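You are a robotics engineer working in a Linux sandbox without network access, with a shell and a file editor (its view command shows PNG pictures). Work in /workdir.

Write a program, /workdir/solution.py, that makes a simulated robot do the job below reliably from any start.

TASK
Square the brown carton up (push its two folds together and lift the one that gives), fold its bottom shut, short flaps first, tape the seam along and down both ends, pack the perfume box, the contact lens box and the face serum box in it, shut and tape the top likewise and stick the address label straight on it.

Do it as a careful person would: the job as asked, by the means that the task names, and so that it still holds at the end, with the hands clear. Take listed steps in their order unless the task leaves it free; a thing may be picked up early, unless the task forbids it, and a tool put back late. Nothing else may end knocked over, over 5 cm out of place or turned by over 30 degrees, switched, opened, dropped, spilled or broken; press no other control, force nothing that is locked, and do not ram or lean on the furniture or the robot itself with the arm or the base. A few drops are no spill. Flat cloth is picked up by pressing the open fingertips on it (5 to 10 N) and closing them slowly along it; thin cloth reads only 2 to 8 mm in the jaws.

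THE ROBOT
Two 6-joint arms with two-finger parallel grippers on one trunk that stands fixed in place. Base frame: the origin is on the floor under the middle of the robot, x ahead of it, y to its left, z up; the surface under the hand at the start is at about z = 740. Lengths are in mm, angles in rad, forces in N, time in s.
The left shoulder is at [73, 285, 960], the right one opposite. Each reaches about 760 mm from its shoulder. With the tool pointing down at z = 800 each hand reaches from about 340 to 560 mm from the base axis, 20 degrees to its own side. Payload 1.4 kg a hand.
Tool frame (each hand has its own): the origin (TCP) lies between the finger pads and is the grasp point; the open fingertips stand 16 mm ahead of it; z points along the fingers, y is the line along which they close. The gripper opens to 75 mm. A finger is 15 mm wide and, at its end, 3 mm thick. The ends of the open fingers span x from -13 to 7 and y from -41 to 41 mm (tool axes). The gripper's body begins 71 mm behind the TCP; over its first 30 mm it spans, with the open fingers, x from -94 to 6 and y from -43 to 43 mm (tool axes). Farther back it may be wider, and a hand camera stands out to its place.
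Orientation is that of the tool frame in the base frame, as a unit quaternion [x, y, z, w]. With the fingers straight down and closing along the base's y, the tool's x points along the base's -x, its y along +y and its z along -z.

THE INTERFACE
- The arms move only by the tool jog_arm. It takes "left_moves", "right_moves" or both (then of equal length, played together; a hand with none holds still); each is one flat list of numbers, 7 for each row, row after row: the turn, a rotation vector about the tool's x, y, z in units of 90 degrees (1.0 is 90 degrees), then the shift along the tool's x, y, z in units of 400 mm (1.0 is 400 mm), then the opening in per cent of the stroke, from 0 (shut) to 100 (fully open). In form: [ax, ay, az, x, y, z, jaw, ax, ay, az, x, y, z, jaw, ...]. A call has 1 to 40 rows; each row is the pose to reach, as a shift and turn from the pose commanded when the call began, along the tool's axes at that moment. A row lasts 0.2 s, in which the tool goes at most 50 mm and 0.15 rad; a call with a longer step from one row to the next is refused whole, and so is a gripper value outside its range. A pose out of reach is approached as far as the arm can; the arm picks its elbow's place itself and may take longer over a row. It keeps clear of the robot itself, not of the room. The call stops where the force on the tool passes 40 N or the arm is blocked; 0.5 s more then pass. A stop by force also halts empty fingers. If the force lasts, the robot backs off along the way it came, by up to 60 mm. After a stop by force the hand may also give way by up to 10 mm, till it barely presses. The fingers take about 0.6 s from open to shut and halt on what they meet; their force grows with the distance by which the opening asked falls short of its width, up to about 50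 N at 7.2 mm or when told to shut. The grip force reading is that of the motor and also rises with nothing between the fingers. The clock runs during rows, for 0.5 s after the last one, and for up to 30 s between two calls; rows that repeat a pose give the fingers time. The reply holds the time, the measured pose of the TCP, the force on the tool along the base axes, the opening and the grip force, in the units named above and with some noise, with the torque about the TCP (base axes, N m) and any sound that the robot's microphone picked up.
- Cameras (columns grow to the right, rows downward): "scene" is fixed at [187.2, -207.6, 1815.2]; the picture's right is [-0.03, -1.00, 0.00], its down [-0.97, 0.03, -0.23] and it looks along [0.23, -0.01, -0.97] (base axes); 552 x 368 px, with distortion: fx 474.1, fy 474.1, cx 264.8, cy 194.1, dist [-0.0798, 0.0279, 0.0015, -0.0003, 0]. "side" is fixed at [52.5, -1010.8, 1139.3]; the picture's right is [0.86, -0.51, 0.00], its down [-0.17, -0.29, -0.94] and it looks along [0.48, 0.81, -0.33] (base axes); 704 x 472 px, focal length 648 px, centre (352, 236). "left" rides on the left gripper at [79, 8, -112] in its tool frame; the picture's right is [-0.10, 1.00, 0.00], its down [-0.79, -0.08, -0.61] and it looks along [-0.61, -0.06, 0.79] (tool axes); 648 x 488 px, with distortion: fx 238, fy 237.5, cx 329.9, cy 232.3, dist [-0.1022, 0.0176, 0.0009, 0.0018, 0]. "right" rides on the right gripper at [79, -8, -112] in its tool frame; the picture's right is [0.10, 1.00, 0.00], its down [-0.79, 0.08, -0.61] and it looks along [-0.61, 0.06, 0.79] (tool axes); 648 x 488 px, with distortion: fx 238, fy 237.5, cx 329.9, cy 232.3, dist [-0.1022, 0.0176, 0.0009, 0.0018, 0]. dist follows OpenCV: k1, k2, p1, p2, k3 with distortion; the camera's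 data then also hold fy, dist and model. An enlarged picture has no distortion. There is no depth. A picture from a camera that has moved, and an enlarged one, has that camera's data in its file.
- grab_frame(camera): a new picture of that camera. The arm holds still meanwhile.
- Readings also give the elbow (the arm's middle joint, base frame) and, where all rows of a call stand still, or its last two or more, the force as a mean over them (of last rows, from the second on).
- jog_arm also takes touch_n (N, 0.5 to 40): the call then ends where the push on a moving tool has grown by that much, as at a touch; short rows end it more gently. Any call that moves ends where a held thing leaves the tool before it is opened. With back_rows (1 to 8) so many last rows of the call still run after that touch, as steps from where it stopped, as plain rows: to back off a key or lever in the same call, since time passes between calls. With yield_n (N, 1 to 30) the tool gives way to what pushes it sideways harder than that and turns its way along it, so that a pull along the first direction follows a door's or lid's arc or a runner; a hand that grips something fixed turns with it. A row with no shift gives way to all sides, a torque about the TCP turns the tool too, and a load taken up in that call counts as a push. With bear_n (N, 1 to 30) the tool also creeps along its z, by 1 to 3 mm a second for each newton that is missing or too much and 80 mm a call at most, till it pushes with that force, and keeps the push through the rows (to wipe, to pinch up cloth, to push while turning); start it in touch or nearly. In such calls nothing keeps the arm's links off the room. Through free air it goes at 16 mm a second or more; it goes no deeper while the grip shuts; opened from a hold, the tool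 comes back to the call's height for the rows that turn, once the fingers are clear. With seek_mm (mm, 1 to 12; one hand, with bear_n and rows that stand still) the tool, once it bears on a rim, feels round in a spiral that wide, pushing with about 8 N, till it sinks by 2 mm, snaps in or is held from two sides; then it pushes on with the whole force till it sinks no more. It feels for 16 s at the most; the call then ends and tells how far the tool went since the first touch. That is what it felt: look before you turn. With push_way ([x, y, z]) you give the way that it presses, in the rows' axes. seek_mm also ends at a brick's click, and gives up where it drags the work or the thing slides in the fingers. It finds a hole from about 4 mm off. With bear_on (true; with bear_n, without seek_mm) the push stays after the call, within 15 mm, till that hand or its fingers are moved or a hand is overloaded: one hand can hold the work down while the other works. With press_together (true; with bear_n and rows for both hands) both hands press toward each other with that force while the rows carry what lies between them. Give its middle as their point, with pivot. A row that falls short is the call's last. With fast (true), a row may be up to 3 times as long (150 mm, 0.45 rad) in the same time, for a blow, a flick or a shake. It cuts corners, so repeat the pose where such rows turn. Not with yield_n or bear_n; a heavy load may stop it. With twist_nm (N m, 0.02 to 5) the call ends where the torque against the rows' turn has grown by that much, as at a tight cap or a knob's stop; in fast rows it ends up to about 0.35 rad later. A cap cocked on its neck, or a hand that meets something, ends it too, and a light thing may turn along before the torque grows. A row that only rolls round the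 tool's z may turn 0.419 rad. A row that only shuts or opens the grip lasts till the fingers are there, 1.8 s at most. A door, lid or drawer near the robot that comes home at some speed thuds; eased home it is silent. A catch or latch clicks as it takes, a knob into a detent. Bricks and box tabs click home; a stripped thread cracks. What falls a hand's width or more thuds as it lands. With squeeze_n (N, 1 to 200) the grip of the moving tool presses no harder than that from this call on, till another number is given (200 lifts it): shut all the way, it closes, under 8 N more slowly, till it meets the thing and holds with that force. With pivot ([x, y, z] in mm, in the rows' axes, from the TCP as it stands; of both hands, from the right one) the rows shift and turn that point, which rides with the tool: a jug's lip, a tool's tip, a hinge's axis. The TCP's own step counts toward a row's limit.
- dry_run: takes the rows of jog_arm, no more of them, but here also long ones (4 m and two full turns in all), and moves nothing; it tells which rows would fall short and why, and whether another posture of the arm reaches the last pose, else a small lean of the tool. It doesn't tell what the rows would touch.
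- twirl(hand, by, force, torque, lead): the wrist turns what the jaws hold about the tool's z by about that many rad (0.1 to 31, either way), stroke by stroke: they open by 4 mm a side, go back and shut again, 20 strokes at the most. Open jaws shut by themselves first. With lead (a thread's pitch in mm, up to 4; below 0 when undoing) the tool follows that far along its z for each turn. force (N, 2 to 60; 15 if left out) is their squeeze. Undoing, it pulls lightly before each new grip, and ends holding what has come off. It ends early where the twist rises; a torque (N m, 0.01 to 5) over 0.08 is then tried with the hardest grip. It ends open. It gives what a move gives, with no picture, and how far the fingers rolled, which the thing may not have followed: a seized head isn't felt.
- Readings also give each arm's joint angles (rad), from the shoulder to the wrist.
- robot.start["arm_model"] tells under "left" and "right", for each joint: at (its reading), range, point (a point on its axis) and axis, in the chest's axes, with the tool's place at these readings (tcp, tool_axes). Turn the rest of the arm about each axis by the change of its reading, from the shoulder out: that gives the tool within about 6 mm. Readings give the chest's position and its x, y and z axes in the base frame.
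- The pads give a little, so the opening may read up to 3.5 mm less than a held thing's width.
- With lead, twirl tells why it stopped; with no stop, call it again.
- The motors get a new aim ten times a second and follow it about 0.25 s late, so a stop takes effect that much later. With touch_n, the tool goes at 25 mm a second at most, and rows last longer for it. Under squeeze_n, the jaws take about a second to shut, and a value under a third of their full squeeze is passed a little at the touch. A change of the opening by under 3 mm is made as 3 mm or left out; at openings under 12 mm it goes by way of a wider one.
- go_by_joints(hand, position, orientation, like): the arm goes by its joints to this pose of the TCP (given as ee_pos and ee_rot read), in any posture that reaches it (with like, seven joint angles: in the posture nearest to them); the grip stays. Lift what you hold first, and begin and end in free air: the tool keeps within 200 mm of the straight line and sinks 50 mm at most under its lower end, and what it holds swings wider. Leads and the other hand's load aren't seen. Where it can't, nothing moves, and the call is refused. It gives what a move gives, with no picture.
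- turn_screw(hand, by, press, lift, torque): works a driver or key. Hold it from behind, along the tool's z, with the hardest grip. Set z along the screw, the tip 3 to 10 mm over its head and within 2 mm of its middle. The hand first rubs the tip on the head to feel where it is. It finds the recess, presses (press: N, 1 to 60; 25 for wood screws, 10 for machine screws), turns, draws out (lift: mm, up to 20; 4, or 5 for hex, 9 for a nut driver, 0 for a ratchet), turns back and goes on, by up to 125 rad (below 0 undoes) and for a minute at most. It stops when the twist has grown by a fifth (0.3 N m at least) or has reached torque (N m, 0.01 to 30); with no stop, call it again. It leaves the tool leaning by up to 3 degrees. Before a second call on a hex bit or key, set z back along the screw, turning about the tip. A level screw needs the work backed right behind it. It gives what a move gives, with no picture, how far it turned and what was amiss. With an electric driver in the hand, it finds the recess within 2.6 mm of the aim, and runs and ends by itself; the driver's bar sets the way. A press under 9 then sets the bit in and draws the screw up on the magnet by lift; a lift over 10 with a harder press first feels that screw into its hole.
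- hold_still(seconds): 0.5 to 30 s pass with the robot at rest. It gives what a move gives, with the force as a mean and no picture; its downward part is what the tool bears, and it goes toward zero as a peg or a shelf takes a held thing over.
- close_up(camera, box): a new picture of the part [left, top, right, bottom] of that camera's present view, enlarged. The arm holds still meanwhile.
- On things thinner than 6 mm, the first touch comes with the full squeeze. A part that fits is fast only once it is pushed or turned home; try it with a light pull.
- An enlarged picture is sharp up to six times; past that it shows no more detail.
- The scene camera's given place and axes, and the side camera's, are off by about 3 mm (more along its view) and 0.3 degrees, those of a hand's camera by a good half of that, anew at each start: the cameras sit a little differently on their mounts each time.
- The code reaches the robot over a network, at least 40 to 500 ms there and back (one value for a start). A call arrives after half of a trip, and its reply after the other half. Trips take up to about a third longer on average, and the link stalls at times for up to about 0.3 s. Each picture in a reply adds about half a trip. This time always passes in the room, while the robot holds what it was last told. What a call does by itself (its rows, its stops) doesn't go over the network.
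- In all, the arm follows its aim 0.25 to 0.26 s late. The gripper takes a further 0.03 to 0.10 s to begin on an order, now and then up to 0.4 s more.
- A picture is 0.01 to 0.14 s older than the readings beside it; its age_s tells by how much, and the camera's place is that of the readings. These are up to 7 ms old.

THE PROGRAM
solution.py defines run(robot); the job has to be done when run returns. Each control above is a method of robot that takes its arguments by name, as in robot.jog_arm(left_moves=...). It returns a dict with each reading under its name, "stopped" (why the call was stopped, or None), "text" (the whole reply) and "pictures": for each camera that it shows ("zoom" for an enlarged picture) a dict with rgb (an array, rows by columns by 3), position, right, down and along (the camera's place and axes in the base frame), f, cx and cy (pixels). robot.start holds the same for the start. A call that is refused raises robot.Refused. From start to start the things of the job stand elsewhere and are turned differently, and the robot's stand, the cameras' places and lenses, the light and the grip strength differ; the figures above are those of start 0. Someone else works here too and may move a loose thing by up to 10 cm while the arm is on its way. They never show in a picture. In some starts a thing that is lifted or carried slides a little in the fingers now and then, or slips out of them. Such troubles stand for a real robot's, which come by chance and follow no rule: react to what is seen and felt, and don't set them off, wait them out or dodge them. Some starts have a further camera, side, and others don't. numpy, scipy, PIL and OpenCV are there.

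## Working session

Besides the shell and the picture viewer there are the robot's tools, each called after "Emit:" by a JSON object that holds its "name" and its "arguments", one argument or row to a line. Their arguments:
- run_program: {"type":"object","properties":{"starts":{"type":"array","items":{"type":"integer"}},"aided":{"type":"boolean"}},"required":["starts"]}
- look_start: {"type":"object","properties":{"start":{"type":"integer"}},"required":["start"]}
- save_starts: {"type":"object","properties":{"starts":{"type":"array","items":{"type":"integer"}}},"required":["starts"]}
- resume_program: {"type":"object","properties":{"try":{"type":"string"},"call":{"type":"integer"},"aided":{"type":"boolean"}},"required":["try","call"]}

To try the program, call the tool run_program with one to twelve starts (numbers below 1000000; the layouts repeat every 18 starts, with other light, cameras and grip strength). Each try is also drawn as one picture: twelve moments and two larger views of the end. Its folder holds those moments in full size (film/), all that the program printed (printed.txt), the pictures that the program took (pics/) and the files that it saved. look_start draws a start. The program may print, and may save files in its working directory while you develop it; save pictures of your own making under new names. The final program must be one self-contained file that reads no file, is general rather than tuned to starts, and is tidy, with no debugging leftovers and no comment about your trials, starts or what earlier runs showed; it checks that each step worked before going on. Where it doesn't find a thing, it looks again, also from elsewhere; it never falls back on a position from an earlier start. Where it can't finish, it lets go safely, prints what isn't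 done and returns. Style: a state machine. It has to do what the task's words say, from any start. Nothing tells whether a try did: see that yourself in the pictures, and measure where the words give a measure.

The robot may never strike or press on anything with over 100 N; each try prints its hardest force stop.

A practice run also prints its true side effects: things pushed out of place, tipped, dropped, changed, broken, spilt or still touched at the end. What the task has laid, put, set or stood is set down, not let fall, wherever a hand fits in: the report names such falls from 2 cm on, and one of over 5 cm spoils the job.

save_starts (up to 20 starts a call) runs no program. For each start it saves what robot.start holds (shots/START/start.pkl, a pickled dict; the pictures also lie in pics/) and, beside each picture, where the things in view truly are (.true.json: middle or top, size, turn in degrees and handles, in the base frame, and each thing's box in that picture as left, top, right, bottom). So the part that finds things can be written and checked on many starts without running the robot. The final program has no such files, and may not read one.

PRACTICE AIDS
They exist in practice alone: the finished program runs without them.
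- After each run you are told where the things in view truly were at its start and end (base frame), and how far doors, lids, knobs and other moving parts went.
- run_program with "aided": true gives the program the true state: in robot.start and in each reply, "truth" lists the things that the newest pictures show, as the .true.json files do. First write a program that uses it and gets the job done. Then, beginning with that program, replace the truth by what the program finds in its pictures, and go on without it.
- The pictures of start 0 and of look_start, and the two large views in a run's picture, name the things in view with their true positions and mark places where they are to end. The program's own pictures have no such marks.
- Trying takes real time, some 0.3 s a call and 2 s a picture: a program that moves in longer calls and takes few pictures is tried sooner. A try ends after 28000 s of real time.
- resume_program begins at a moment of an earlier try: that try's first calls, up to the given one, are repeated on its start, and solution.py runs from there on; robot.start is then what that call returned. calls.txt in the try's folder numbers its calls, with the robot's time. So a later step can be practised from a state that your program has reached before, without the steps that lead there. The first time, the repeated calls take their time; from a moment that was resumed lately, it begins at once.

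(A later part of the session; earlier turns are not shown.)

View /tmp/a.png

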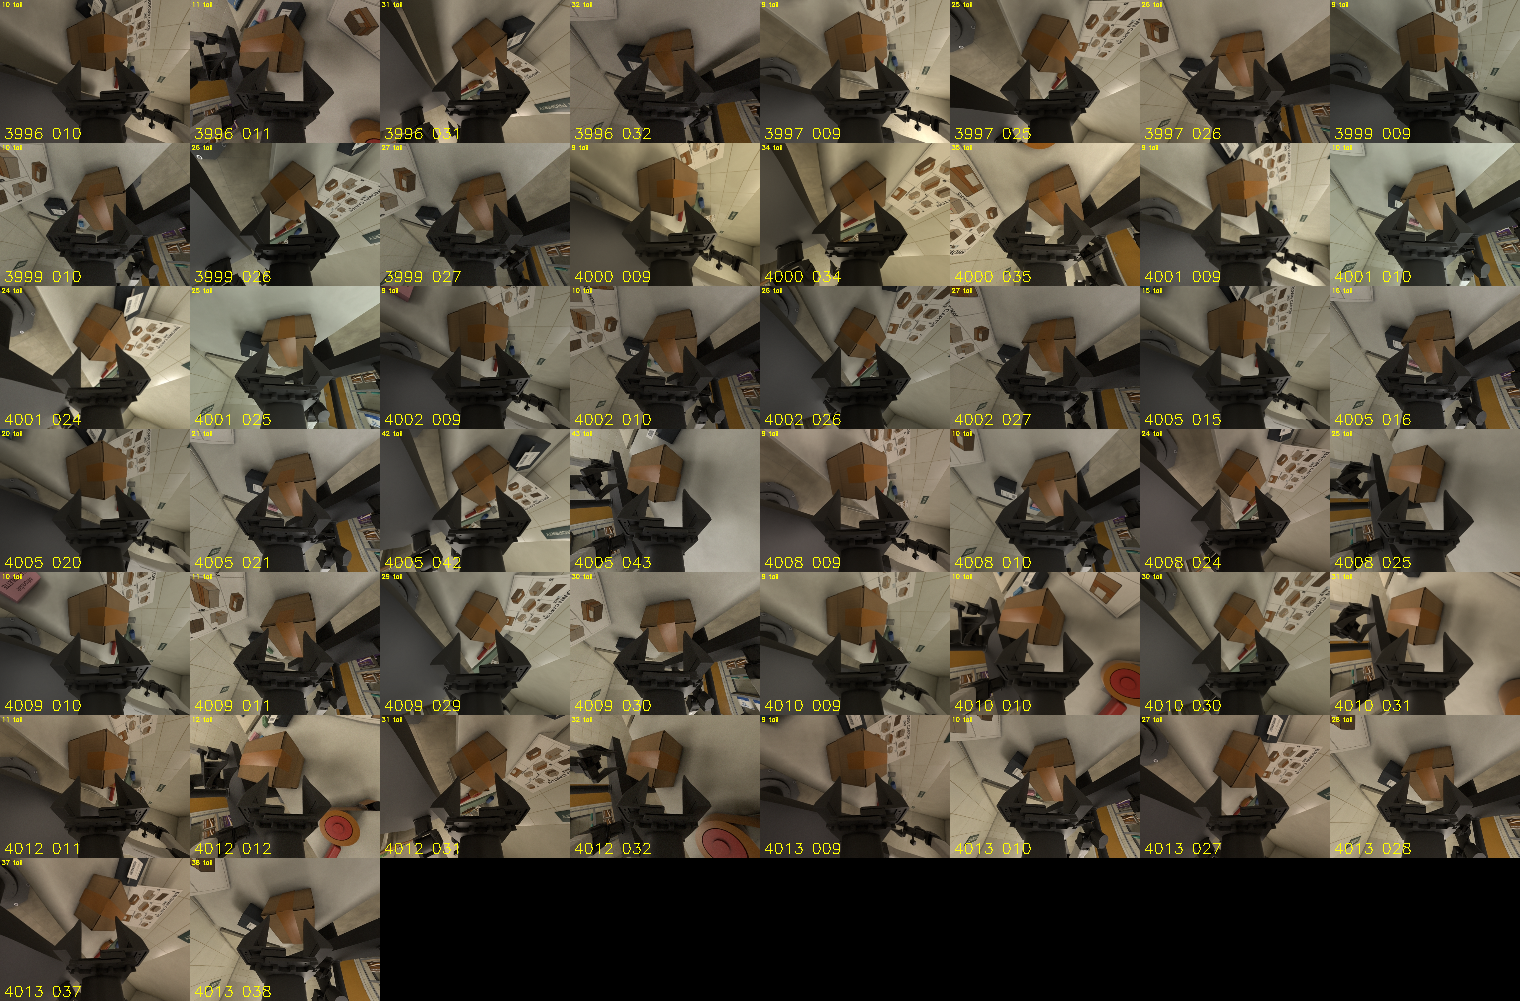

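```bash
cd /workdir && cat dev/eyes.py dev/gun.py
```

```text
# ---------------------------------------------------------------- cameras and calibration

FIX_SPREAD = np.r_[np.full(6, 2.5 * DEG), 10, 10, 6]
MODEL_SPREAD = np.r_[np.full(3, 0.25 * DEG), np.full(3, 1.2)]


class Eyes:
    """Takes pictures and gives each its camera's true pose."""

    def __init__(self, robot, arms):
        self.robot, self.arms = robot, arms
        pictures = robot.start["pictures"]
        self.mount = {h: inv(arms.raw(h)) @ View(pictures[h]).T for h in HANDS}
        self.lens = {name: View(pictures[name]) for name in (*HANDS, "scene")}
        self.white = None
        self.backdrop = np.zeros(self.lens["scene"].size[::-1], np.float32)

    def look(self, camera):
        reply = self.robot.grab_frame(camera=camera)
        data = reply["pictures"][camera]
        if camera not in HANDS:
            view = View(data)
            self.white = view.white
            return view
        raw = View(data, white=np.ones(3)).T @ inv(self.mount[camera])
        view = View(data, self.arms.true(camera, raw) @ self.mount[camera])
        view.raw, view.mount = raw, self.mount[camera]
        view.hidden = own_hand(view, self.arms.gap(camera))
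        return view

    def zoom(self, point, radius):
        """An enlarged scene picture round a point."""
        lens = self.lens["scene"]
        middle = lens.project(point)
        half = radius * lens.f[0] / np.linalg.norm(lens.T[:3, 3] - point) * vec(1.3, 1)
        box = np.r_[np.maximum(middle - half, 0), np.minimum(middle + half, lens.size)]
        reply = self.robot.close_up(camera="scene", box=[int(v) for v in box])
        return View(reply["pictures"]["zoom"], white=self.white)

    def closer(self, view, point, radius):
        """The same where the view is the scene camera's; a hand's picture is close enough as it is."""
        return self.zoom(point, radius) if view.mount is None else view

    def note_backdrop(self, K):
        """Notes where the scene camera sees brown that isn't the flat carton."""
        view = self.look("scene")
        points = np.vstack([apply(T, RIM * half) for T, half in K.panels()])
        carton = np.zeros(self.backdrop.shape, np.uint8)
        cv2.fillConvexPoly(carton, cv2.convexHull(view.project(points).astype(np.int32)), 1)
        beside = cv2.dilate(carton, np.ones((19, 19), np.uint8)) == 0
        self.backdrop[beside] = ((cv2.blur(brownness(view), (5, 5)) > -0.5) & (view.grey > 0.1))[beside]

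    def sight(self, point):
        """An enlarged picture for finding the carton in, but for what the arms hide."""
        view = self.zoom(point, 200)
        balls = []
        for hand in HANDS:
            _, joints, _ = chain(hand, self.arms.solve(hand, self.arms.at(hand))[0])
            balls += [self.arms.balls(hand), [np.r_[joints[1] + s * (joints[2] - joints[1]), 45] for s in np.linspace(0, 1, 6)]]
        points = view.on_level(np.indices(view.size).T, TABLE).reshape(view.rgb.shape)
        return Sight(view, covered(view, np.vstack(balls)), self.lens["scene"].sample(self.backdrop, points) > 0.5)

    def go_looking(self, hand, point, way, distances, boxes):
        """Takes the hand to where its camera sees a point, looking about that way."""
        arms, others = self.arms, self.arms.balls(OTHER[hand])
        tilts = [np.eye(3)] + [rot(axis, a * DEG) for a in (15, 30) for axis in (-Y, X, -X, Y)]
        for tilt, distance, yaw in choices(tilts, distances, sorted(range(-180, 180, 20), key=abs)):
            sight = tilt @ unit(way)
            T = pose(frame(sight, rot(Z, yaw * DEG + 0.01) @ -Y) @ rot(X, -0.3), point - sight * distance) @ inv(self.mount[hand])
            if arms.solve(hand, T)[1] > 0.1 and arms.room(hand, T, boxes, others, STROKE) > 25:
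                arms.grip(hand, STROKE, squeeze_n=200)
                return arms.travel(hand, T, boxes, guarded=False)
        raise Trouble(f"the {hand} camera can't get a view")

    def viewpoints(self, hand, middle, boxes, count=7):
        """Poses from which the hand's camera sees a point, unlike enough to tell all joint offsets apart."""
        arms, others = self.arms, self.arms.balls(OTHER[hand])
        poses = []
        for _ in range(4000):
            R = down(*arms.random.uniform((-100, -40, -55), (100, 40, 55)))
            sight = R @ unit(vec(-0.33, 0, 1.0))
            T = placed(R, middle - sight * arms.random.uniform(250, 360), self.mount[hand][:3, 3])
            if sight[2] < -0.6 and 200 < T[0, 3] < 540 and arms.solve(hand, T)[1] > 0.15:
                if arms.room(hand, T, boxes, others) > 60:
                    poses.append((T, self.sensitivity(hand, T)))
            if len(poses) == 60:
                break
        known, chosen = np.eye(9), []
        for _ in range(min(count, len(poses))):
            T, J = poses.pop(int(np.argmax([np.linalg.slogdet(known + J.T @ J)[1] for _, J in poses])))
            known += J.T @ J
            chosen.append(T)
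        return sorted(chosen, key=lambda T: arms.solve(hand, T)[0][5])

    def sensitivity(self, hand, T):
        base = self.arms.true(hand, T, np.zeros(9)) @ self.mount[hand]
        moved = [self.arms.true(hand, T, step) @ self.mount[hand] for step in np.diag(FIX_SPREAD) / 10]
        return np.array([difference(base, M) / MODEL_SPREAD for M in moved]).T * 10

    def calibrate(self, hand, sights):
        """Fits the arm's offsets to sights: (tool pose read, camera pose seen, that fit's normal matrix).

        Returns each sight's misfit.
        """
        spreads = [np.linalg.inv(normal / 9 + 1e-6 * np.eye(6)) + np.diag(MODEL_SPREAD ** 2) for _, _, normal in sights]
        weights = [np.linalg.inv(np.linalg.cholesky(spread)) for spread in spreads]

        def misses(x):
            rows = [weight @ difference(seen, self.arms.true(hand, raw, x * FIX_SPREAD) @ self.mount[hand])
                    for (raw, seen, _), weight in zip(sights, weights)]
            return np.concatenate(rows + [x])

        fit = least_squares(misses, self.arms.fix[hand] / FIX_SPREAD, loss="soft_l1", f_scale=2.0)
        self.arms.fix[hand] = fit.x * FIX_SPREAD
        return np.linalg.norm(fit.fun[:-9].reshape(-1, 6), axis=1)


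def difference(A, B):
    """The turn and shift that lead from A to B, in A's axes."""
    D = inv(A) @ B
    return np.r_[rotvec(D[:3, :3]), D[:3, 3]]

# ---------------------------------------------------------------- the tape gun

# The gun's frame: origin on the table under its middle as it lies on its side, x toward its nose, z along the roll's axis.
ROLL, ROLLER, BLADE, GUN_WEIGHT = vec(36, 7, 54), vec(142, -52, 28), vec(131, -27, 28), (vec(30, 0, 26), 5.5)
HANDLE, HANDLE_GAP, CORE, ROLL_RIM = (vec(-92, -20, 29), vec(63, 10.5, 13.5)), (15, 30), 36.2, 54.6
GUN_BALLS = np.array([(36 + 30 * np.cos(a), 7 + 30 * np.sin(a), z, 24) for a in np.arange(8) * np.pi / 4 for z in (20, 38)]
                     + [(x, -20, 29, 15) for x in (-140, -115, -90, -65, -40)] + [(100, -22, z, 14) for z in (12, 42)]
                     + [(142, -52, z, 12) for z in (12, 28, 44)] + [(122, -36, z, 12) for z in (12, 44)], float)
TAPING_GRIP = pose(frame(vec(np.sin(17 * DEG), 0, -np.cos(17 * DEG)), X), (-52, -20, 24))
# Grips for moving it, as (way the camera faces, lean, place along the handle), and ways in which it may slide between the pads.
SHOVING_GRIPS = ((-1, 25, -58), (1, 17, -52), (-1, 35, -58), (-1, 15, -66), (1, 5, -60), (-1, 45, -58), (1, 28, -52), (-1, 53, -58),
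                 (1, -10, -100), (1, -28, -100), (-1, -10, -125), (-1, -28, -125))
SLIDES = (0, 0), (0, 14), (0, 28), (-16, 0), (16, 0), (0, -14)


def guess_gun(view):
    red, amber = view.mask(RED), view.mask(AMBER)
    parts = [(red, disc(36, 7, 34), 0.4), (red, oblong(-145, -40, -28, -12), 0.4), (amber, disc(36, 7, 54), 0.4)]
    G, value = Plan(view, TABLE + 45, 3.0, (200, -900), (850, -150)).match(parts, np.arange(-180, 180, 5) * DEG)
    return G if value > 0.6 else None


def fit_gun(view, G, reaches=(14, 7, 4)):
    """The pose of the gun that lies on the table, and the share of its edges that were found.

    In a hand's picture its height is fitted too, since a stretched arm hangs lower than it reads.
    """
    def moved(x):
        return shifted(slid(G, x), x[3:].sum() * Z)

    edges = joined_edges(ring_edges(ROLL, CORE), box_edges(*HANDLE, apply(inv(G), view.T[:3, 3])))
    size = (1, 1, 0.01) if view.mount is None else (1, 1, 0.01, 1)
    x, share, _ = fit_edges(view, edges, view.tint(RED), lambda x: inv(moved(x)) @ view.T, size, reaches, 0.08)
    return moved(x), share * (abs(moved(x)[2, 3] - TABLE) < 11)


def fit_grip(view, grip, lifted):
    """The tool's pose in the frame of the gun that it holds, and the share of the roll's edges that were found.

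    On the table the gun lies level; once lifted it may turn and slide between the pads.
    """
    free = (np.eye(6) * vec(0, 0.01, 0, 1, 1, 1))[[1, 3, 4, 5] if lifted else [3, 4, 5]]
    core = ring_edges(ROLL, CORE)
    for edges, reaches in ((core, (30, 16, 8)), (joined_edges(core, ring_edges(ROLL, ROLL_RIM)), (8, 4, 3))):
        x, share, _ = fit_edges(view, edges, view.tint(RED), lambda x: nudged(grip, x @ free) @ view.mount,
                                np.ones(len(free)), reaches, 0.1)
        grip = nudged(grip, x @ free)
    return grip, share


def gun_box(G):
    return G @ pose(np.eye(3), (0, 0, 29)), vec(155, 64, 29)


def holding_gun(arms, G, grip):
    """The aim at which the right hand holds the gun at G."""
    return arms.exerting(RIGHT, G @ grip, (apply(inv(grip), GUN_WEIGHT[0]), GUN_WEIGHT[1] * Z))


def check_grip(arms, eyes, grip):
    """How the gun sits in the hand now."""
    if not HANDLE_GAP[0] < arms.gap(RIGHT) < HANDLE_GAP[1]:
        arms.load[RIGHT] = None
        raise Trouble("the tape gun has left the hand")
    view, top = eyes.look(RIGHT), 0.2
    for start in [shifted(grip, vec(x, 0, z)) for x, z in SLIDES]:
        seen, share = fit_grip(view, start, True)
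        if share > top and apart(seen, start)[1] < 20 * DEG:
            grip, top = seen, share
        if top > 0.42:
            break
    arms.load[RIGHT] = carried(grip, GUN_BALLS)
    return grip


def grasp_gun(arms, eyes, G, grip, boxes):
    """Shuts the fingers on the handle. Returns where the gun lies and how it sits in the hand."""
    arms.grip(RIGHT, 55, squeeze_n=200)
    arms.travel(RIGHT, shifted(G @ grip, 70 * Z), boxes + [gun_box(G)], keep=15, guarded=False)
    for heights in ((48, 36), (24, 12, 0)):
        view = eyes.look(RIGHT)
        seen, share = fit_gun(view, G, (24, 12, 6, 3))
        G = seen if share > 0.3 else G
        there = coloured(view, RED, G @ pose(np.eye(3), HANDLE[0]), HANDLE[1]) > 0.75
        note("gun", G[:3, 3], share, coloured(view, RED, G @ pose(np.eye(3), HANDLE[0]), HANDLE[1]))
        if not there or not arms.lower(RIGHT, [shifted(G @ grip, up * Z) for up in heights], 60):
            raise Trouble("the tape gun isn't where it was")
    arms.settle({RIGHT: G @ grip})
    arms.grip(RIGHT, 0)
    arms.rest()
    if not HANDLE_GAP[0] < arms.gap(RIGHT) < HANDLE_GAP[1]:
        raise Trouble("the fingers missed the tape gun's handle")
    return G, fit_grip(eyes.look(RIGHT), grip, False)[0]


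def slid_in_hand(grip):
    far, turn = apart(grip, TAPING_GRIP)
    return far > 9 or turn > 10 * DEG


def take_gun(arms, eyes, G, boxes):
    """Lifts the gun for taping. Returns where it lay and how it sits in the hand."""
    G, grip = grasp_gun(arms, eyes, G, TAPING_GRIP, boxes)
    arms.load[RIGHT] = carried(grip, GUN_BALLS)
    for heights in ((0, 25), (90,)):
        arms.move(RIGHT, *[holding_gun(arms, shifted(G, up * Z), grip) for up in heights], speed=50)
        grip = check_grip(arms, eyes, grip)
        if slid_in_hand(grip):
            break
    note("grip", difference(TAPING_GRIP, grip) / vec(DEG, DEG, DEG, 1, 1, 1))
    return G, grip


def gun_spare(arms, G, boxes):
    """The room that the right hand has in lifting the gun from there for taping."""
    steps = [(holding_gun(arms, shifted(G, up * Z), TAPING_GRIP), boxes, []) for up in (0, 90)]
    return score(arms, RIGHT, steps, 55, None, 20, -np.inf) - 4


def shove_posture(arms, G, goal, boxes):
    """A grip on the handle with which the gun can be moved from G to the goal; at(gun, height)."""

    def at(option, gun, up=0):
        (flip, lean, x), roll = option
        R = rot(X, roll * DEG) @ frame(vec(np.sin(lean * DEG), 0, -np.cos(lean * DEG)), flip * X)
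        return shifted(gun, up * Z) @ pose(R, (x, -20, 27))

    options = [(grip, roll) for roll in (0, 12, -12, 24, -24, 34, -34) for grip in SHOVING_GRIPS]
    return choose(arms, RIGHT, at, options, lambda at: [(at(gun, up), boxes, []) for gun in (G, goal) for up in (0, 70)], 55, 8)


def shove_gun(arms, eyes, G, goal, boxes):
    """Moves the gun a short way, just clear of the table. Returns where it lay."""
    at = need(shove_posture(arms, G, goal, boxes), "move the tape gun")
    with trying(arms, RIGHT, at):
        G, grip = grasp_gun(arms, eyes, G, at(np.eye(4)), boxes)
        goal = shifted(goal, (G[2, 3] - goal[2, 3]) * Z)
        arms.move(RIGHT, *[holding_gun(arms, shifted(blend(G, goal, s), 4 * Z), grip) for s in (0, 0.5, 1)], speed=40, spin=0.3)
        arms.move(RIGHT, goal @ grip, speed=20)
    arms.grip(RIGHT, 50)
    arms.back_off(RIGHT, Z)
    return G


def put_gun(arms, eyes, G, grip, boxes):
    """Lays the gun on its side at G, where it has lain before."""
    boxes = [box for box in boxes if clearance(carried(inv(G), GUN_BALLS), [box]) > TIGHT]
    arms.travel(RIGHT, holding_gun(arms, shifted(G, 45 * Z), grip), boxes, keep=15, guarded=False, low=True)
    grip = check_grip(arms, eyes, grip)
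    arms.move(RIGHT, holding_gun(arms, shifted(G, 3 * Z), grip), speed=50)
    arms.move(RIGHT, G @ grip, speed=20)
    arms.grip(RIGHT, 50)
    arms.load[RIGHT] = None
    arms.back_off(RIGHT, Z)
```

```bash
cd /workdir && cat dev/arms.py dev/moves.py
```

```text
# ---------------------------------------------------------------- moving the arms

HANDS = (LEFT, RIGHT)
OTHER = {LEFT: RIGHT, RIGHT: LEFT}
STROKE = 75.0
# The shapes are drawn on the safe side: where nothing better is to be had, they may overlap by this much.
TIGHT = -5.5
STIFFNESS = vec(370, 370, 280, 20, 16, 15) * 1000
# The trunk: its slab, the arms' mounts and the mast; and the berth that the motors keep round it.
BODY = [block(30, 0, 0, (260, 850, 125)), *[block(*MOUNT[h][:2], 0, (104, 92, 250)) for h in HANDS], block(-35, 0, 0, (52, 52, 900))]
BERTH = [block(30, 0, 0, (278, 868, 130))] + BODY[1:]
TOP = pose(np.eye(3), (900, 0, TABLE - 50)), vec(780, 1500, 50)


class Trouble(Exception):
    """A step can't go on as planned."""


class Stopped(Trouble):
    """The robot has ended a move early."""


class Spent(Trouble):
    """A step has failed too often."""


def down(yaw=0.0, pitch=0.0, roll=0.0):
    """Tool axes pointing down, turned by yaw; the fingers lean outward by pitch and to the left by roll (degrees)."""
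    return rot(Z, yaw * DEG) @ rot(Y, -pitch * DEG) @ rot(X, roll * DEG) @ np.diag([-1.0, 1, -1])


PARK = {LEFT: pose(down(72), (160, 600, 975)), RIGHT: pose(down(-72), (160, -600, 975))}


def placed(R, point, on_tool=TIP):
    """The tool pose with axes R that puts a point of the tool at a given place."""
    return pose(R, np.asarray(point, float) - R @ np.asarray(on_tool, float))


class Arms:
    """Both arms, in true poses: what the motors read is corrected by each arm's joint offsets and shift."""

    def __init__(self, robot):
        self.robot, self.reading = robot, robot.start
        self.fix = {h: np.zeros(9) for h in HANDS}
        self.sent = {h: self.raw(h) for h in HANDS}
        self.jaw = {h: 100.0 for h in HANDS}
        self.load = {h: None for h in HANDS}
        self.random = np.random.default_rng(0)
        self.heard = ""
        self.adrift = set()
        self.failures = Counter()
        self.guard = None

    def raw(self, hand):
        return pose(Rot.from_quat(self.reading[hand + "_ee_rot"]).as_matrix(), self.reading[hand + "_ee_pos"])

    def joints(self, hand):
        return np.delete(np.array(self.reading[hand + "_joint angles"], float), 2)

    def true(self, hand, T, fix=None):
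        fix = self.fix[hand] if fix is None else fix
        return shifted(chain(hand, solve(hand, T)[0] + fix[:6])[0], fix[6:])

    def solve(self, hand, T):
        """The motors' angles for a true pose, and their distance from the joints' ends."""
        q, margin = solve(hand, shifted(T, -self.fix[hand][6:]))
        own = q - self.fix[hand][:6]
        return own, min(margin, np.min(own - Q_LOW), np.min(Q_HIGH - own))

    def forward(self, hand, q):
        return shifted(chain(hand, q + self.fix[hand][:6])[0], self.fix[hand][6:])

    def at(self, hand):
        return self.true(hand, self.raw(hand))

    def aim(self, hand):
        return self.true(hand, self.sent[hand])

    def miss(self, hand, T=None):
        """How far the fingertips are from where they are aimed, or from where they would be with the tool at T."""
        return apply(self.at(hand), TIP) - apply(self.aim(hand) if T is None else T, TIP)

    def gap(self, hand):
        return float(self.reading[hand + "_finger_gap"])

    def force(self, hand):
        return np.array(self.reading.get(hand + "_mean force", self.reading[hand + "_wrist_force"]), float)

    def balls(self, hand, T=None, gap=None):
        T = self.at(hand) if T is None else T
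        return balls_at(hand, T, self.gap(hand) if gap is None else gap, self.load[hand])

    def rest(self, seconds=0.5):
        self.reading = self.robot.hold_still(seconds=seconds)

    def play(self, paths, jaws=None, **options):
        """Plays true poses as rows."""
        self.jaw.update(jaws or {})
        count = max(map(len, paths.values()))
        raws = {}
        for hand, path in paths.items():
            solved = [self.solve(hand, T) for T in path]
            if min(margin for _, margin in solved) < min(0, self.solve(hand, self.aim(hand))[1] - 0.01):
                raise Trouble(f"the {hand} hand can't reach that far")
            raws[hand] = [chain(hand, q)[0] for q, _ in solved]
            raws[hand] += raws[hand][-1:] * (count - len(path))
        for first in range(0, count, 40):
            rows = {}
            for hand, path in raws.items():
                steps = [inv(self.sent[hand]) @ T for T in path[first:first + 40]]
                rows[hand + "_moves"] = [float(v) for D in steps
                                         for v in (*rotvec(D[:3, :3]) / (np.pi / 2), *D[:3, 3] / 400, self.jaw[hand])]
            self.reading = self.robot.jog_arm(**rows, **options)
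            self.heard += "".join(line for line in self.reading["text"].split("\n") if "heard" in line)
            self.sent.update({hand: path[:first + 40][-1] for hand, path in raws.items()})
            if self.reading["stopped"]:
                self.sent = {h: self.raw(h) for h in HANDS}
                self.adrift.clear()
                why = self.reading["stopped"]
                self.load.update({h: None for h in HANDS if "left the tool" in why and f"({h} hand)" in why})
                raise Stopped(why.split(";")[0])
            if "out of reach" in self.reading["text"]:
                self.adrift.update(raws)
                lost = [h for h in raws if apart(self.sent[h], self.raw(h))[0] > 20]
                self.sent.update({h: self.raw(h) for h in lost})
                if lost:
                    raise Trouble("an arm fell short of its way")

    def regain(self, hand):
        """After a row that fell short the robot's aim isn't known; in free air this gives it a known one."""
        for T in (self.sent[hand], self.raw(hand)):
            if hand in self.adrift:
                with suppress(self.robot.Refused):
                    self.reading = self.robot.go_by_joints(
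                        hand=hand, position=T[:3, 3].tolist(), orientation=Rot.from_matrix(T[:3, :3]).as_quat().tolist(),
                        like=list(self.reading[hand + "_joint angles"]))
                    self.sent[hand] = T
                    self.adrift.discard(hand)

    def follow(self, ways, speed=150.0, spin=0.5, jaws=None, **options):
        """Takes each hand from its aim through its poses, all in step, setting off and arriving gently."""
        count = max(map(len, ways.values()))
        ways = {h: [self.aim(h)] + list(w) + list(w[-1:]) * (count - len(w)) for h, w in ways.items()}
        times = [0.0]
        for i in range(count):
            need = 1e-4
            for hand, way in ways.items():
                far, turn = apart(way[i], way[i + 1])
                swing = np.abs(self.solve(hand, way[i])[0] - self.solve(hand, way[i + 1])[0]).max()
                need = max(need, far / min(speed, 220), turn / min(spin, 0.65), swing / 0.8)
            times.append(times[-1] + need)
        rows = int(np.ceil(times[-1] / 0.2)) + (1 if times[-1] > 0.4 else 0)
        pace = np.ones(rows)
        pace[[0, -1]] = 0.5
        moments = np.interp(np.cumsum(pace) / pace.sum() * times[-1], times, np.arange(count + 1))
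        legs = np.minimum(moments.astype(int), count - 1)
        paths = {h: [blend(w[i], w[i + 1], m - i) for i, m in zip(legs, moments)] for h, w in ways.items()}
        self.play(paths, jaws, **options)

    def move(self, hand, *way, **options):
        self.follow({hand: way}, **options)

    def shift(self, hand, by, **options):
        self.move(hand, shifted(self.aim(hand), np.asarray(by, float)), **options)

    def lower(self, hand, poses, speed=70.0):
        """Takes the hand down pose by pose. Tells whether it got there, or has come to bear on something and gone no farther."""
        free = self.miss(hand)[2]
        for T in poses:
            self.move(hand, T, speed=speed)
            if self.miss(hand)[2] > free + 6:
                return False
        return True

    def back_off(self, hand, way=None):
        """Draws the hand back from where it stands, as far as it can: along its fingers unless a way is given, else upward."""
        T = self.at(hand)
        room = min(self.own_room(hand, T, self.balls(hand, T)), 10) - 1

        def free(P):
            return self.solve(hand, P)[1] > 0.01 and self.own_room(hand, P, self.balls(hand, P)) > room

        ways = (-T[:3, 2] if way is None else way, unit(Z - T[:3, 2]), Z)
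        stops = max((list(takewhile(free, [shifted(T, d * w) for d in (0, 15, 30, 45, 60)])) for w in ways), key=len)
        if apart(T, PARK[hand])[0] > 60:
            with suppress(Trouble):
                self.move(hand, self.aim(hand), *stops, speed=60)

    def grip(self, hand, opening, **options):
        """Opens or shuts the fingers to so many mm."""
        self.play({hand: [self.aim(hand)]}, {hand: float(np.clip(opening / STROKE * 100, 0, 100))}, **options)

    def settle(self, goals, within=0.6, tries=3):
        """Trims the aims till the hands are read at their goals."""
        for _ in range(tries):
            off = {h: T for h, T in goals.items()
                   if apart(T, self.at(h))[0] > within or apart(T, self.at(h))[1] > within / 100}
            if not off:
                return
            if max(np.linalg.norm(self.miss(h)) for h in off) > 20:
                raise Trouble("a hand is held up by something")
            self.follow({h: [T @ inv(self.at(h)) @ self.aim(h)] for h, T in off.items()})

    def levers(self, hand, T, on_tool):
        """Joint torques (N mm) for each newton along the base axes at a point of the tool."""
        _, points, axes = chain(hand, self.solve(hand, T)[0] + self.fix[hand][:6])
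        return np.cross(axes, apply(T, on_tool) - self.fix[hand][6:] - points)

    def exerting(self, hand, T, *pushes):
        """The aim at which the soft arm stands at T while it exerts these (point of the tool, force)."""
        torque = sum(self.levers(hand, T, point) @ force for point, force in pushes)
        return self.forward(hand, self.solve(hand, T)[0] + torque / STIFFNESS)

    def felt(self, hand, on_tool, *known):
        """The force that the tool exerts at a point, besides the known ones, judged by how the joints give way."""
        T = self.at(hand)
        give = self.solve(hand, self.aim(hand))[0] - self.solve(hand, T)[0]
        give -= sum(self.levers(hand, T, point) @ force for point, force in known) / STIFFNESS
        return np.linalg.lstsq(self.levers(hand, T, on_tool) / STIFFNESS[:, None], give, rcond=None)[0]

    def press_through(self, ways, speed=50.0):
        """Leads loaded hands through poses, adding to each pose what the arm has given way so far."""
        for goals in zip(*ways.values()):
            aims = {}
            for hand, T in zip(ways, goals):
                give = self.solve(hand, self.aim(hand))[0] - self.solve(hand, self.at(hand))[0]
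                aims[hand] = [self.forward(hand, self.solve(hand, T)[0] + give)]
            self.follow(aims, speed)

    def own_room(self, hand, T, balls):
        """How far the balls stay from their own upper arm, and from the berth that the motors keep round the trunk."""
        read = carried(T @ inv(chain(hand, self.solve(hand, T)[0])[0]), balls)
        read[CAMERA_BALL, 3] -= 9
        return min(clearance(read, BERTH), own_clearance(hand, T, balls))

    def room(self, hand, T, boxes, others, gap=None):
        """How far hand, load and arm stay from the boxes, the table, the trunk and the other arm's balls."""
        balls = self.balls(hand, T, gap)
        return min(clearance(balls, boxes + [TOP]), ball_clearance(balls, others) - 10, self.own_room(hand, T, balls))

    def route(self, hand, goal, boxes, keep=20.0):
        """Poses that lead the hand by its joints to the goal, clear of everything."""
        others = self.balls(OTHER[hand])
        start = self.aim(hand)
        (first, _), (last, margin) = self.solve(hand, start), self.solve(hand, goal)
        if margin < 0:
            raise Trouble(f"the {hand} hand can't reach that far")
        ends = [(T, self.room(hand, T, boxes, others)) for T in (start, goal)]
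        if ends[1][1] < TIGHT - 2:
            raise Trouble(f"no room for the {hand} hand there")

        def poses(a, b):
            n = int(np.abs(b - a).max() / 0.05) + 1
            return [self.forward(hand, a + (b - a) * (i + 1) / n) for i in range(n)]

        def clear(a, b):
            way = poses(a, b)
            for T in way[len(way) // 2::2] + way[::2]:
                need = min([keep] + [room - 2 + 0.15 * apart(T, end)[0] for end, room in ends])
                if self.room(hand, T, boxes, others) < need:
                    return False
            return True

        def lifted(T, q):
            ups = [self.solve(hand, shifted(T, dz * Z + dx * X)) for dz in (60, 130, 210, 300) for dx in (0, -60)]
            return [q] + [up for up, margin in ups if margin > 0.02 and clear(q, up)]

        def length(stops):
            return sum(np.abs(b - a).max() for a, b in zip(stops[:-1], stops[1:]))

        def joined(stops):
            return [T for a, b in zip(stops[:-1], stops[1:]) for T in poses(a, b)]

        if clear(first, last):
            return poses(first, last)
        outs, ins = lifted(start, first), lifted(goal, last)
        for stops in sorted(([first, a, b, last] for a in outs for b in ins), key=length):
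            if clear(stops[1], stops[2]):
                return joined(stops)
        for attempt in range(150):
            a, b = outs[self.random.integers(len(outs))], ins[self.random.integers(len(ins))]
            via = np.clip((a + b) / 2 + self.random.normal(0, 0.25 + attempt / 200, 6), Q_LOW + 0.15, Q_HIGH - 0.15)
            same = np.abs(self.solve(hand, self.forward(hand, via))[0] - via).max() < 1e-3
            way = joined([first, a, via, b, last]) if same and clear(a, via) and clear(via, b) else None
            if way and min(self.solve(hand, T)[1] for T in way) > 0:
                return way
        raise Trouble(f"no clear way for the {hand} hand")

    def lowered(self, hand, way, boxes):
        """The same way, but as low over the table as there is room."""
        others = self.balls(OTHER[hand])

        def free(T):
            return self.solve(hand, T)[1] > 0.1 and self.room(hand, T, boxes, others) > 30

        depths = vec(0, *[15 * len(list(takewhile(free, [shifted(T, -d * Z) for d in range(15, 181, 15)]))) for T in way[1:-1]], 0)
        steps = np.arange(len(depths))
        return [shifted(T, -np.min(depths + 12 * np.abs(steps - n)) * Z) for n, T in enumerate(way)]

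    def travel(self, hand, goal, boxes, keep=20.0, guarded=True, low=False):
        """Takes the hand to a pose, and lets the guard see whether the work is still where it was."""
        self.regain(hand)
        way = self.route(hand, goal, boxes, keep)
        self.follow({hand: self.lowered(hand, way, boxes) if low else way}, 220, 0.65)
        self.regain(hand)
        if guarded and self.guard:
            self.guard()

# ---------------------------------------------------------------- choosing postures

Posture = namedtuple("Posture", "spare at")


def choices(*ranges):
    """All combinations, those of early entries first."""
    indices = sorted(product(*(range(len(r)) for r in ranges)), key=sum)
    return [tuple(r[i] for r, i in zip(ranges, index)) for index in indices]


def score(arms, hand, steps, gap, others, enough, beat):
    """The least of reach margin (in half degrees) and clearance (mm) over steps: (pose, boxes to avoid, boxes the tip may touch)."""
    worst = enough
    for T, _, _ in steps:
        worst = min(worst, arms.solve(hand, T)[1] / DEG * 2 - 6)
        if worst <= beat:
            return worst
    for T, avoid, touch in steps:
        balls = arms.balls(hand, T, gap)
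        depth = (balls[:, :3] - T[:3, 3]) @ T[:3, 2] + balls[:, 3]
        hind = balls[(depth < -12) | (np.arange(len(balls)) >= 2 * len(FINGER))]
        worst = min(worst, clearance(balls, avoid), clearance(hind, touch + [TOP]), arms.own_room(hand, T, balls))
        if others is not None:
            worst = min(worst, ball_clearance(balls, others) - 10)
        if worst <= beat:
            break
    return worst


def choose(arms, hand, at, options, steps, gap, enough, others=None):
    """Of the postures at(option, ...), the first whose steps have enough room, else the one with most.

    One that has just failed twice is taken only where no other will do.
    """
    top = Posture(-np.inf, None)
    for option in sorted(options, key=lambda option: arms.failures[hand, option] // 2):
        if arms.failures[hand, option] >= 2 and top.spare >= 3:
            break
        posture = partial(at, option)
        spare = score(arms, hand, steps(posture), gap, others, enough, top.spare)
        if spare > top.spare:
            top = Posture(spare, posture)
        if spare >= enough:
            break
    return top


@contextmanager
def trying(arms, hand, at):
    """Counts the failures of a posture, till a step succeeds."""
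    arms.failures[hand, at.args[0]] += 1
    yield
    arms.failures.clear()


def need(posture, what, least=TIGHT):
    """A posture's poses, if it has room."""
    if posture.spare < least:
        raise Trouble(f"no room to {what}")
    return posture.at


def leaning(away, lean, x):
    """Tool axes pointing down, the hand leaning by so many degrees toward a level direction."""
    return frame(-Z * np.cos(lean * DEG) - away * np.sin(lean * DEG), x)


def carton_room(K, boxes):
    """How far the carton stays from the boxes."""
    points = np.vstack([apply(T, RIM[::2] * half) for T, half in K.panels()])
    return clearance(np.column_stack([points, np.full(len(points), BOARD / 2)]), boxes + BODY)


def bearing(arms, hand, T, force):
    """The aim for T, taken to the height that the fingertips have now, at which they exert that force."""
    return arms.exerting(hand, shifted(T, arms.miss(hand, T)[2] * Z), (TIP, force))


def touch_down(arms, goals, force):
    """Lowers the fingertips till they bear on something with that force."""
    for _ in range(8):
        before = [arms.at(h)[2, 3] for h in goals]
        arms.follow({h: [bearing(arms, h, T, -force * Z)] for h, T in goals.items()}, 30)
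        if max(z - arms.at(h)[2, 3] for z, h in zip(before, goals)) < 0.3:
            return
    raise Trouble("the fingertips met nothing")
```

```bash
cd /workdir && grep -n -B14 -A6 "^!! tape an arm" runs/097_start4005/log.txt | grep -v "roller" | cut -c1-260 | head -50; echo; grep -n -B3 "^!! tape an arm" runs/097_start4005/log.txt | grep roller | cut -c1-200; echo ======; awk '/^tape n=/{c++} c>=2' runs/097_start4013/log.txt | grep -v "\. roller\|\. good" | cut -c1-220 | head -70
```

```text
121-  .rip
123-  .rip
125-  .rip
129-   TEXT[401] right hand out of reach, approached as far as the arm can: row 7 (row 7: the arm would meet the robot's body; short by 5.0 mm and 0.017 rad)
131-   TEXT[403] right hand out of reach, approached as far as the arm can: row 1 (row 1: the arm would meet the robot's body; short by 4.0 mm and 0.035 rad)
133-   TEXT[405] right hand out of reach, approached as far as the arm can: row 1 (row 1: the arm would meet the robot's body; short by 5.0 mm and 0.035 rad)
134:!! tape an arm fell short of its way ['lay', 'reach', 'lead', 'move', 'follow', 'play'] 405
135-  . TROUBLE tape an arm fell short of its way
136-   TEXT[409] right hand out of reach, approached as far as the arm can: row 4 (row 4: the arm would meet the robot's body; short by 11.0 mm and 0.0 rad)
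137-  .snap
138-  . seen 393 -179 S yaw 38 skew 89 [90 90 90 90] 0.83
139-  . seen 393 -180 S yaw 38 skew 89 [90 90 90 90] 0.84
140-tape n=432 t=700 cpu=70
--
237-  .rip
239-  .rip, rip
241-  .rip
245-   TEXT[664] right hand out of reach, approached as far as the arm can: row 7 (row 7: the arm would meet the robot's body; short by 8.0 mm and 0.035 rad)
247-   TEXT[666] right hand out of reach, approached as far as the arm can: row 1 (row 1: the arm would meet the robot's body; short by 5.0 mm and 0.035 rad)
249-   TEXT[668] right hand out of reach, approached as far as the arm can: row 1 (row 1: the arm would meet the robot's body; short by 6.0 mm and 0.052 rad)
250:!! tape an arm fell short of its way ['lay', 'reach', 'lead', 'move', 'follow', 'play'] 668
251-  . TROUBLE tape an arm fell short of its way
252-   TEXT[670] right hand out of reach, approached as far as the arm can: row 4 (row 4: the arm would meet the robot's body; short by 10.0 mm and 0.0 rad)
253-!! let_go no clear way for the right hand ['return_gun', 'put_gun', 'travel', 'route'] 671
254-  .snap
255-  . seen 365 -141 S yaw 39 skew 89 [90 90 90 90] 0.83
256-tape n=694 t=1085 cpu=99
--
453-  . pin [0.3 1.6 3.1] [ 0.5  3.1 -2.3] [  1.    1.1 -13.5]
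454-  .rip, rip
456-  .rip
458-  .rip
460-  .rip
464-   TEXT[1319] right hand out of reach, approached as far as the arm can: row 6 (row 6: the arm would meet the robot's body; short by 6.0 mm and 0.017 rad)
466-   TEXT[1321] right hand out of reach, approached as far as the arm can: row 1 (row 1: the arm would meet the robot's body; short by 6.0 mm and 0.052 rad)
467:!! tape an arm fell short of its way ['lay', 'reach', 'lead', 'move', 'follow', 'play'] 1321
468-  . TROUBLE tape an arm fell short of its way
469-   TEXT[1323] right hand out of reach, approached as far as the arm can: row 1 (row 1: the arm would meet the robot's body; short by 4.0 mm and 0.0 rad)
470-  .rip, snap
471-  . seen 363 -144 U yaw 38 skew 90 [90 90 90 90] 0.85
472-tape n=1339 t=2167 cpu=195
473-  . gun [ 471.5 -592.2  739.5] 0.83 1.0

132-  . roller [127  -7  60   1  -2] [  0.8 131.6  -1.4] 4 -2
248-  . roller [127  -7  60   1  -2] [  2.1 130.1  -0.8] 4 -1
465-  . roller [127  -7  60   0   0] [  1.  130.9   1. ] 6 -1
======
tape n=951 t=1679 cpu=155
  . gun goal 0.0 [-50.   0.] 6
  . gun [ 373.8 -708.8  744.5] 0.62 1.0
  . gun [ 377.6 -708.7  743.6] 0.53 1.0
  . gun [ 326.9 -717.1  739.9] 0.75 1.0
  . gun [ 327.3 -716.9  740.4] 0.7 1.0
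  . gun goal 0.0 [-50.   0.] 3.0
  . gun [ 397.4 -698.9  741.8] 0.61 1.0
  . gun [ 398.5 -698.9  741.3] 0.68 1.0
  . gun [ 350.5 -701.7  739.7] 0.84 1.0
  . gun [ 348.9 -703.3  740.6] 0.61 1.0
!! tape the tape gun didn't come to lie well ['ready_gun'] 1041
  . TROUBLE tape the tape gun didn't come to lie well
  . seen 399 -139 U yaw 42 skew 90 [51 90 38 90] 0.84
tape n=1048 t=1800 cpu=163
  . gun goal 0.0 [-25.   0.] 4.0
  . gun [ 394.1 -703.4  744.5] 0.65 1.0
  . gun [ 398.5 -703.5  743.2] 0.6 1.0
  . gun goal 0.0 [-50.   0.] 6
  . gun [ 367.5 -710.   746.4] 0.55 1.0
  . gun [ 378.4 -707.8  743. ] 0.55 1.0
!! tape the right hand can't reach that far ['ready_gun', 'shove', 'shove_gun', 'move', 'follow', 'play'] 1087
  . TROUBLE tape the right hand can't reach that far
  . seen 399 -139 U yaw 42 skew 90 [51 90 38 90] 0.84
tape n=1094 t=1857 cpu=168
  . gun goal 0.0 [-50.   0.] 6
  . gun [ 376.4 -708.6  743.1] 0.68 1.0
  . gun [ 378.2 -709.   743.4] 0.53 1.0
  . gun [ 326.2 -716.7  740.2] 0.82 1.0
  . gun [ 325.7 -716.6  740.7] 0.61 1.0
  . gun [ 395.8 -701.1  739.8] 0.84 1.0
  . gun [ 393.3 -702.7  740.6] 0.59 1.0
  . grip [ 0.  -0.3  0.  -1.3  0.7 -0.7]
  . flat [ 0.7  1.8 -0.8] [-0.2 -0.4 -9.6]
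  .rip
  .snap, rip
  .rip
  .rip
  .rip
  .rip
  .rip
  .rip
  .rip
  . pin [0.8 0.3 3.7] [ 0.6  1.2 -1. ] [  0.6   0.4 -14.8]
  .rip
  .rip
  .rip
  .rip
  .rip
  .snap, rip
  .snap
check_tape n=1237 t=2044 cpu=176
  . seen 400 -140 U yaw 42 skew 90 [90 90 90 90] 0.85
  . tape 1.0 1.0 1.0
peel_label n=1251 t=2078 cpu=177
  . pinch [-2.3  0.5 -0.9] [-0.8  0.4  1.6] 11.7
  . pinch [ 5.2 -2.1 10.4] [-2.6  1.4  1.7] 0.0
  . feeder bare [1. 1.]
stick_label n=1272 t=2112 cpu=179
  . seen 400 -142 U yaw 42 skew 90 [90 90 90 90] 0.85
  . label on [1.3 0.2 0. ] 1.0
  . slant 0.15
tidy n=1307 t=2165 cpu=180
  . gun [ 393.9 -703.9  744.1] 0.66 1.0
  . gun [ 397.3 -704.4  743.3] 0.55 1.0
tidy n=1331 t=2195 cpu=182
END 2195.1 
```

```bash
cd /workdir && awk '/^tape n=/{c++} c==1' runs/097_start4013/log.txt | head -0; grep -n "^tape\|^check_tape\|^fold_longs" runs/097_start4013/log.txt; sed -n '/^fold_longs n=[67]/,/!! tape/p' runs/097_start4013/log.txt | grep -v "\. long\|\. short" | cut -c1-150 | tail -75; ls runs/097_start4013 | tr '\n' ' '
```

```text
78:fold_longs n=288 t=512 cpu=42
89:fold_longs n=310 t=559 cpu=46
144:check_tape n=425 t=725 cpu=56
231:fold_longs n=730 t=1344 cpu=137
242:fold_longs n=752 t=1391 cpu=139
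298:check_tape n=889 t=1582 cpu=148
301:tape n=903 t=1616 cpu=150
311:tape n=951 t=1679 cpu=155
325:tape n=1048 t=1800 cpu=163
335:tape n=1094 t=1857 cpu=168
391:check_tape n=1237 t=2044 cpu=176
fold_longs n=730 t=1344 cpu=137
  . pinch left 2.7 [0.5 0.2 0.7]
  . seen 370 -201 U yaw -4 skew 90 [43 87 43 87] 0.95
fold_longs n=752 t=1391 cpu=139
  . place 405 -140 U yaw 43 skew 90 [43 87 43 87] 1.3
  . seen 401 -141 U yaw 42 skew 90 [44 87 43 87] 0.95
  . gun goal 0.0 [-25.   0.] 6
  . gun [ 417.5 -694.2  740.2] 0.87 1.0
  . gun [ 415.5 -695.9  741. ] 0.61 1.0
  . gun [ 398.2 -699.5  740.6] 0.82 1.0
  . gun [ 395.9 -700.7  740.7] 0.61 1.0
  . grip [ 0.  -0.6  0.  -1.4  0.4 -0.4]
  . flat [-1.6 -2.8 -2.7] [ 0.8  8.8 -6.6]
  . roller [-143  -53  -30] [  -0.1 -143.1  -54.2] 0 0
  . roller [-131  -53  -30] [  -1.1 -128.7  -52.5] 0 0
  .rip
  . roller [-121  -53  -30    6    0] [  -0.3 -116.   -51.2] 0 1
  .snap, rip
  . roller [-116  -53  -30    6    0] [  -0.9 -115.7  -53. ] 0 1
  .snap, rip
  . roller [-116  -40  -28    6    1] [   1.6 -115.4  -39.2] 0 0
  . roller [-115  -24  -26    6    1] [   1.1 -115.5  -24.2] 0 0
  .rip
  . roller [-116  -10  -22    5    2] [   1.8 -116.3   -8.9] 0 -1
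  . roller [-116   20  -15    0    0] [  -3.9 -115.1   20.2] 0 0
  . roller [-96  18 -12   0   0] [ -1.1 -91.4  19.1] 0 1
  .rip
  . roller [-94  12 -10   1  -7] [ -1.2 -89.5  10.5] 0 1
  .rip
  . roller [-78  12  -8   1  -7] [ -0.3 -74.3  12. ] -2 1
  .rip
  . roller [-59  12  -6   1  -7] [  0.2 -58.   12. ] -2 1
  .rip
  . roller [-39  12  -4   1  -7] [  2.4 -39.2  12.5] -2 1
  .rip
  . roller [-20  12  -2   1  -7] [  0.9 -19.8  11.6] -1 0
  .rip
  . roller [ 0 12  0  1 -7] [-0.1 -0.3 12. ] -1 0
  . pin [0.1 0.4 3.6] [-0.   1.3 -0.7] [  1.    0.9 -14.5]
  .rip
  . roller [24 12  5  1 -7] [ 0.5 26.1 12.5] -1 0
  .rip
  . roller [48 12 12  1 -7] [ 1.7 48.2 12.6] -1 -1
  .rip
  . roller [72 12 21  1 -7] [-0.3 73.5 12.2] 0 0
  . roller [92 12 30  1 -7] [-1.8 89.8 12. ] 0 0
  . roller [102  13  36   1   0] [  0.7 103.5  14.2] 0 0
  . roller [127  13  50   0   0] [ -0.5 129.7   9.2] 0 0
  . roller [127  -7  60   0   0] [ -0.7 129.8 -10.7] 0 0
  . roller [121 -11  60  -6  -1] [ -3.  120.3 -13.4] 0 1
  .snap, rip
  . roller [120 -28  60  -6  -2] [ -1.3 120.3 -31.5] 0 2
  .rip, snap, rip
  . roller [120 -46  60  -6  -2] [ -0.7 120.  -49.4] 0 2
  . roller [120 -46  48  -4  -2] [  2.  120.3 -47.8] 0 2
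  .snap
  . roller [120 -46  40  -4  -2] [  0.6 121.2 -47.7] 0 1
  . roller [148 -46  26] [  1.2 146.4 -44.9] 0 1
  . roller [148  60  15] [  1.4 147.2  61.9] 0 0
check_tape n=889 t=1582 cpu=148
  . seen 401 -141 U yaw 41 skew 90 [90 90 90 90] 0.88
  . tape 0.14 1.0 1.0
tape n=903 t=1616 cpu=150
  . gun goal 0.0 [-25.   0.] 6
  . gun [ 395.6 -703.   743.9] 0.68 1.0
  . gun [ 399.  -702.8  743.1] 0.53 1.0
  . gun goal 0.0 [-50.   0.] 6
  . gun [ 366.9 -710.1  746.6] 0.55 1.0
  . gun [ 377.5 -708.   743.2] 0.57 1.0
!! tape the right hand can't reach that far ['ready_gun', 'shove', 'shove_gun', 'move', 'follow', 'play'] 942
calibrate_13.ck calibrate_27.ck calibrate_45.ck calibrate_5.ck calls.txt check_tape_1237.ck check_tape_425.ck check_tape_889.ck clear_table_102.ck clear_table_56.ck clear_table_79.ck film film.png find_flat_0.ck fold_longs_288.ck fold_longs_310.ck fold_longs_730.ck fold_longs_752.ck fold_shorts_244.ck fold_shorts_266.ck fold_shorts_643.ck fold_shorts_670.ck fold_shorts_692.ck lay_ready_124.ck lay_ready_149.ck log.txt pack_500.ck pack_543.ck pack_587.ck pack_641.ck peel_label_1251.ck pics printed.txt see001.pkl see002.pkl see003.pkl see004.pkl see005.pkl see006.pkl see007.pkl see008.pkl see011.pkl see012.pkl see013.pkl see014.pkl see015.pkl see016.pkl see017.pkl see018.pkl see019.pkl see020.pkl see021.pkl see022.pkl see023.pkl see024.pkl see025.pkl see026.pkl see031.pkl see034.pkl see035.pkl see036.pkl see040.pkl solution.py square_154.ck stand_up_206.ck stand_up_217.ck tape_1048.ck tape_1094.ck tape_903.ck tape_951.ck tidy_1307.ck tidy_1331.ck turn_over_439.ck turn_over_455.ck turn_over_466.ck v001_see.png v002_see.png v003_see.png v004_see.png v005_see.png v006_see.png v007_see.png v008_see.png v009_tail.png v010_tail.png v011_see.png v012_see.png v013_see.png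 v014_see.png v015_see.png v016_see.png v017_see.png v018_see.png v019_see.png v020_see.png v021_see.png v022_see.png v023_see.png v024_see.png v025_see.png v026_see.png v027_tail.png v028_tail.png v029_trouble.png v030_trouble.png v031_see.png v032_trouble.png v033_trouble.png v034_see.png v035_see.png v036_see.png v037_tail.png v038_tail.png v039_held.png v040_see.png v041_label.png v042_end.png v043_end.png 
```

```bash
cd /workdir && python3 - <<'E'
import cv2,numpy as np
d='runs/097_start4013/'
ims=[cv2.resize(cv2.imread(d+f),(500,385)) for f in ('v025_see.png','v026_see.png','v027_tail.png','v029_trouble.png','v031_see.png','v036_see.png')]
cv2.imwrite('/tmp/a.png',np.vstack([np.hstack(ims[:3]),np.hstack(ims[3:])]))
E
```

```text
(no output)
```

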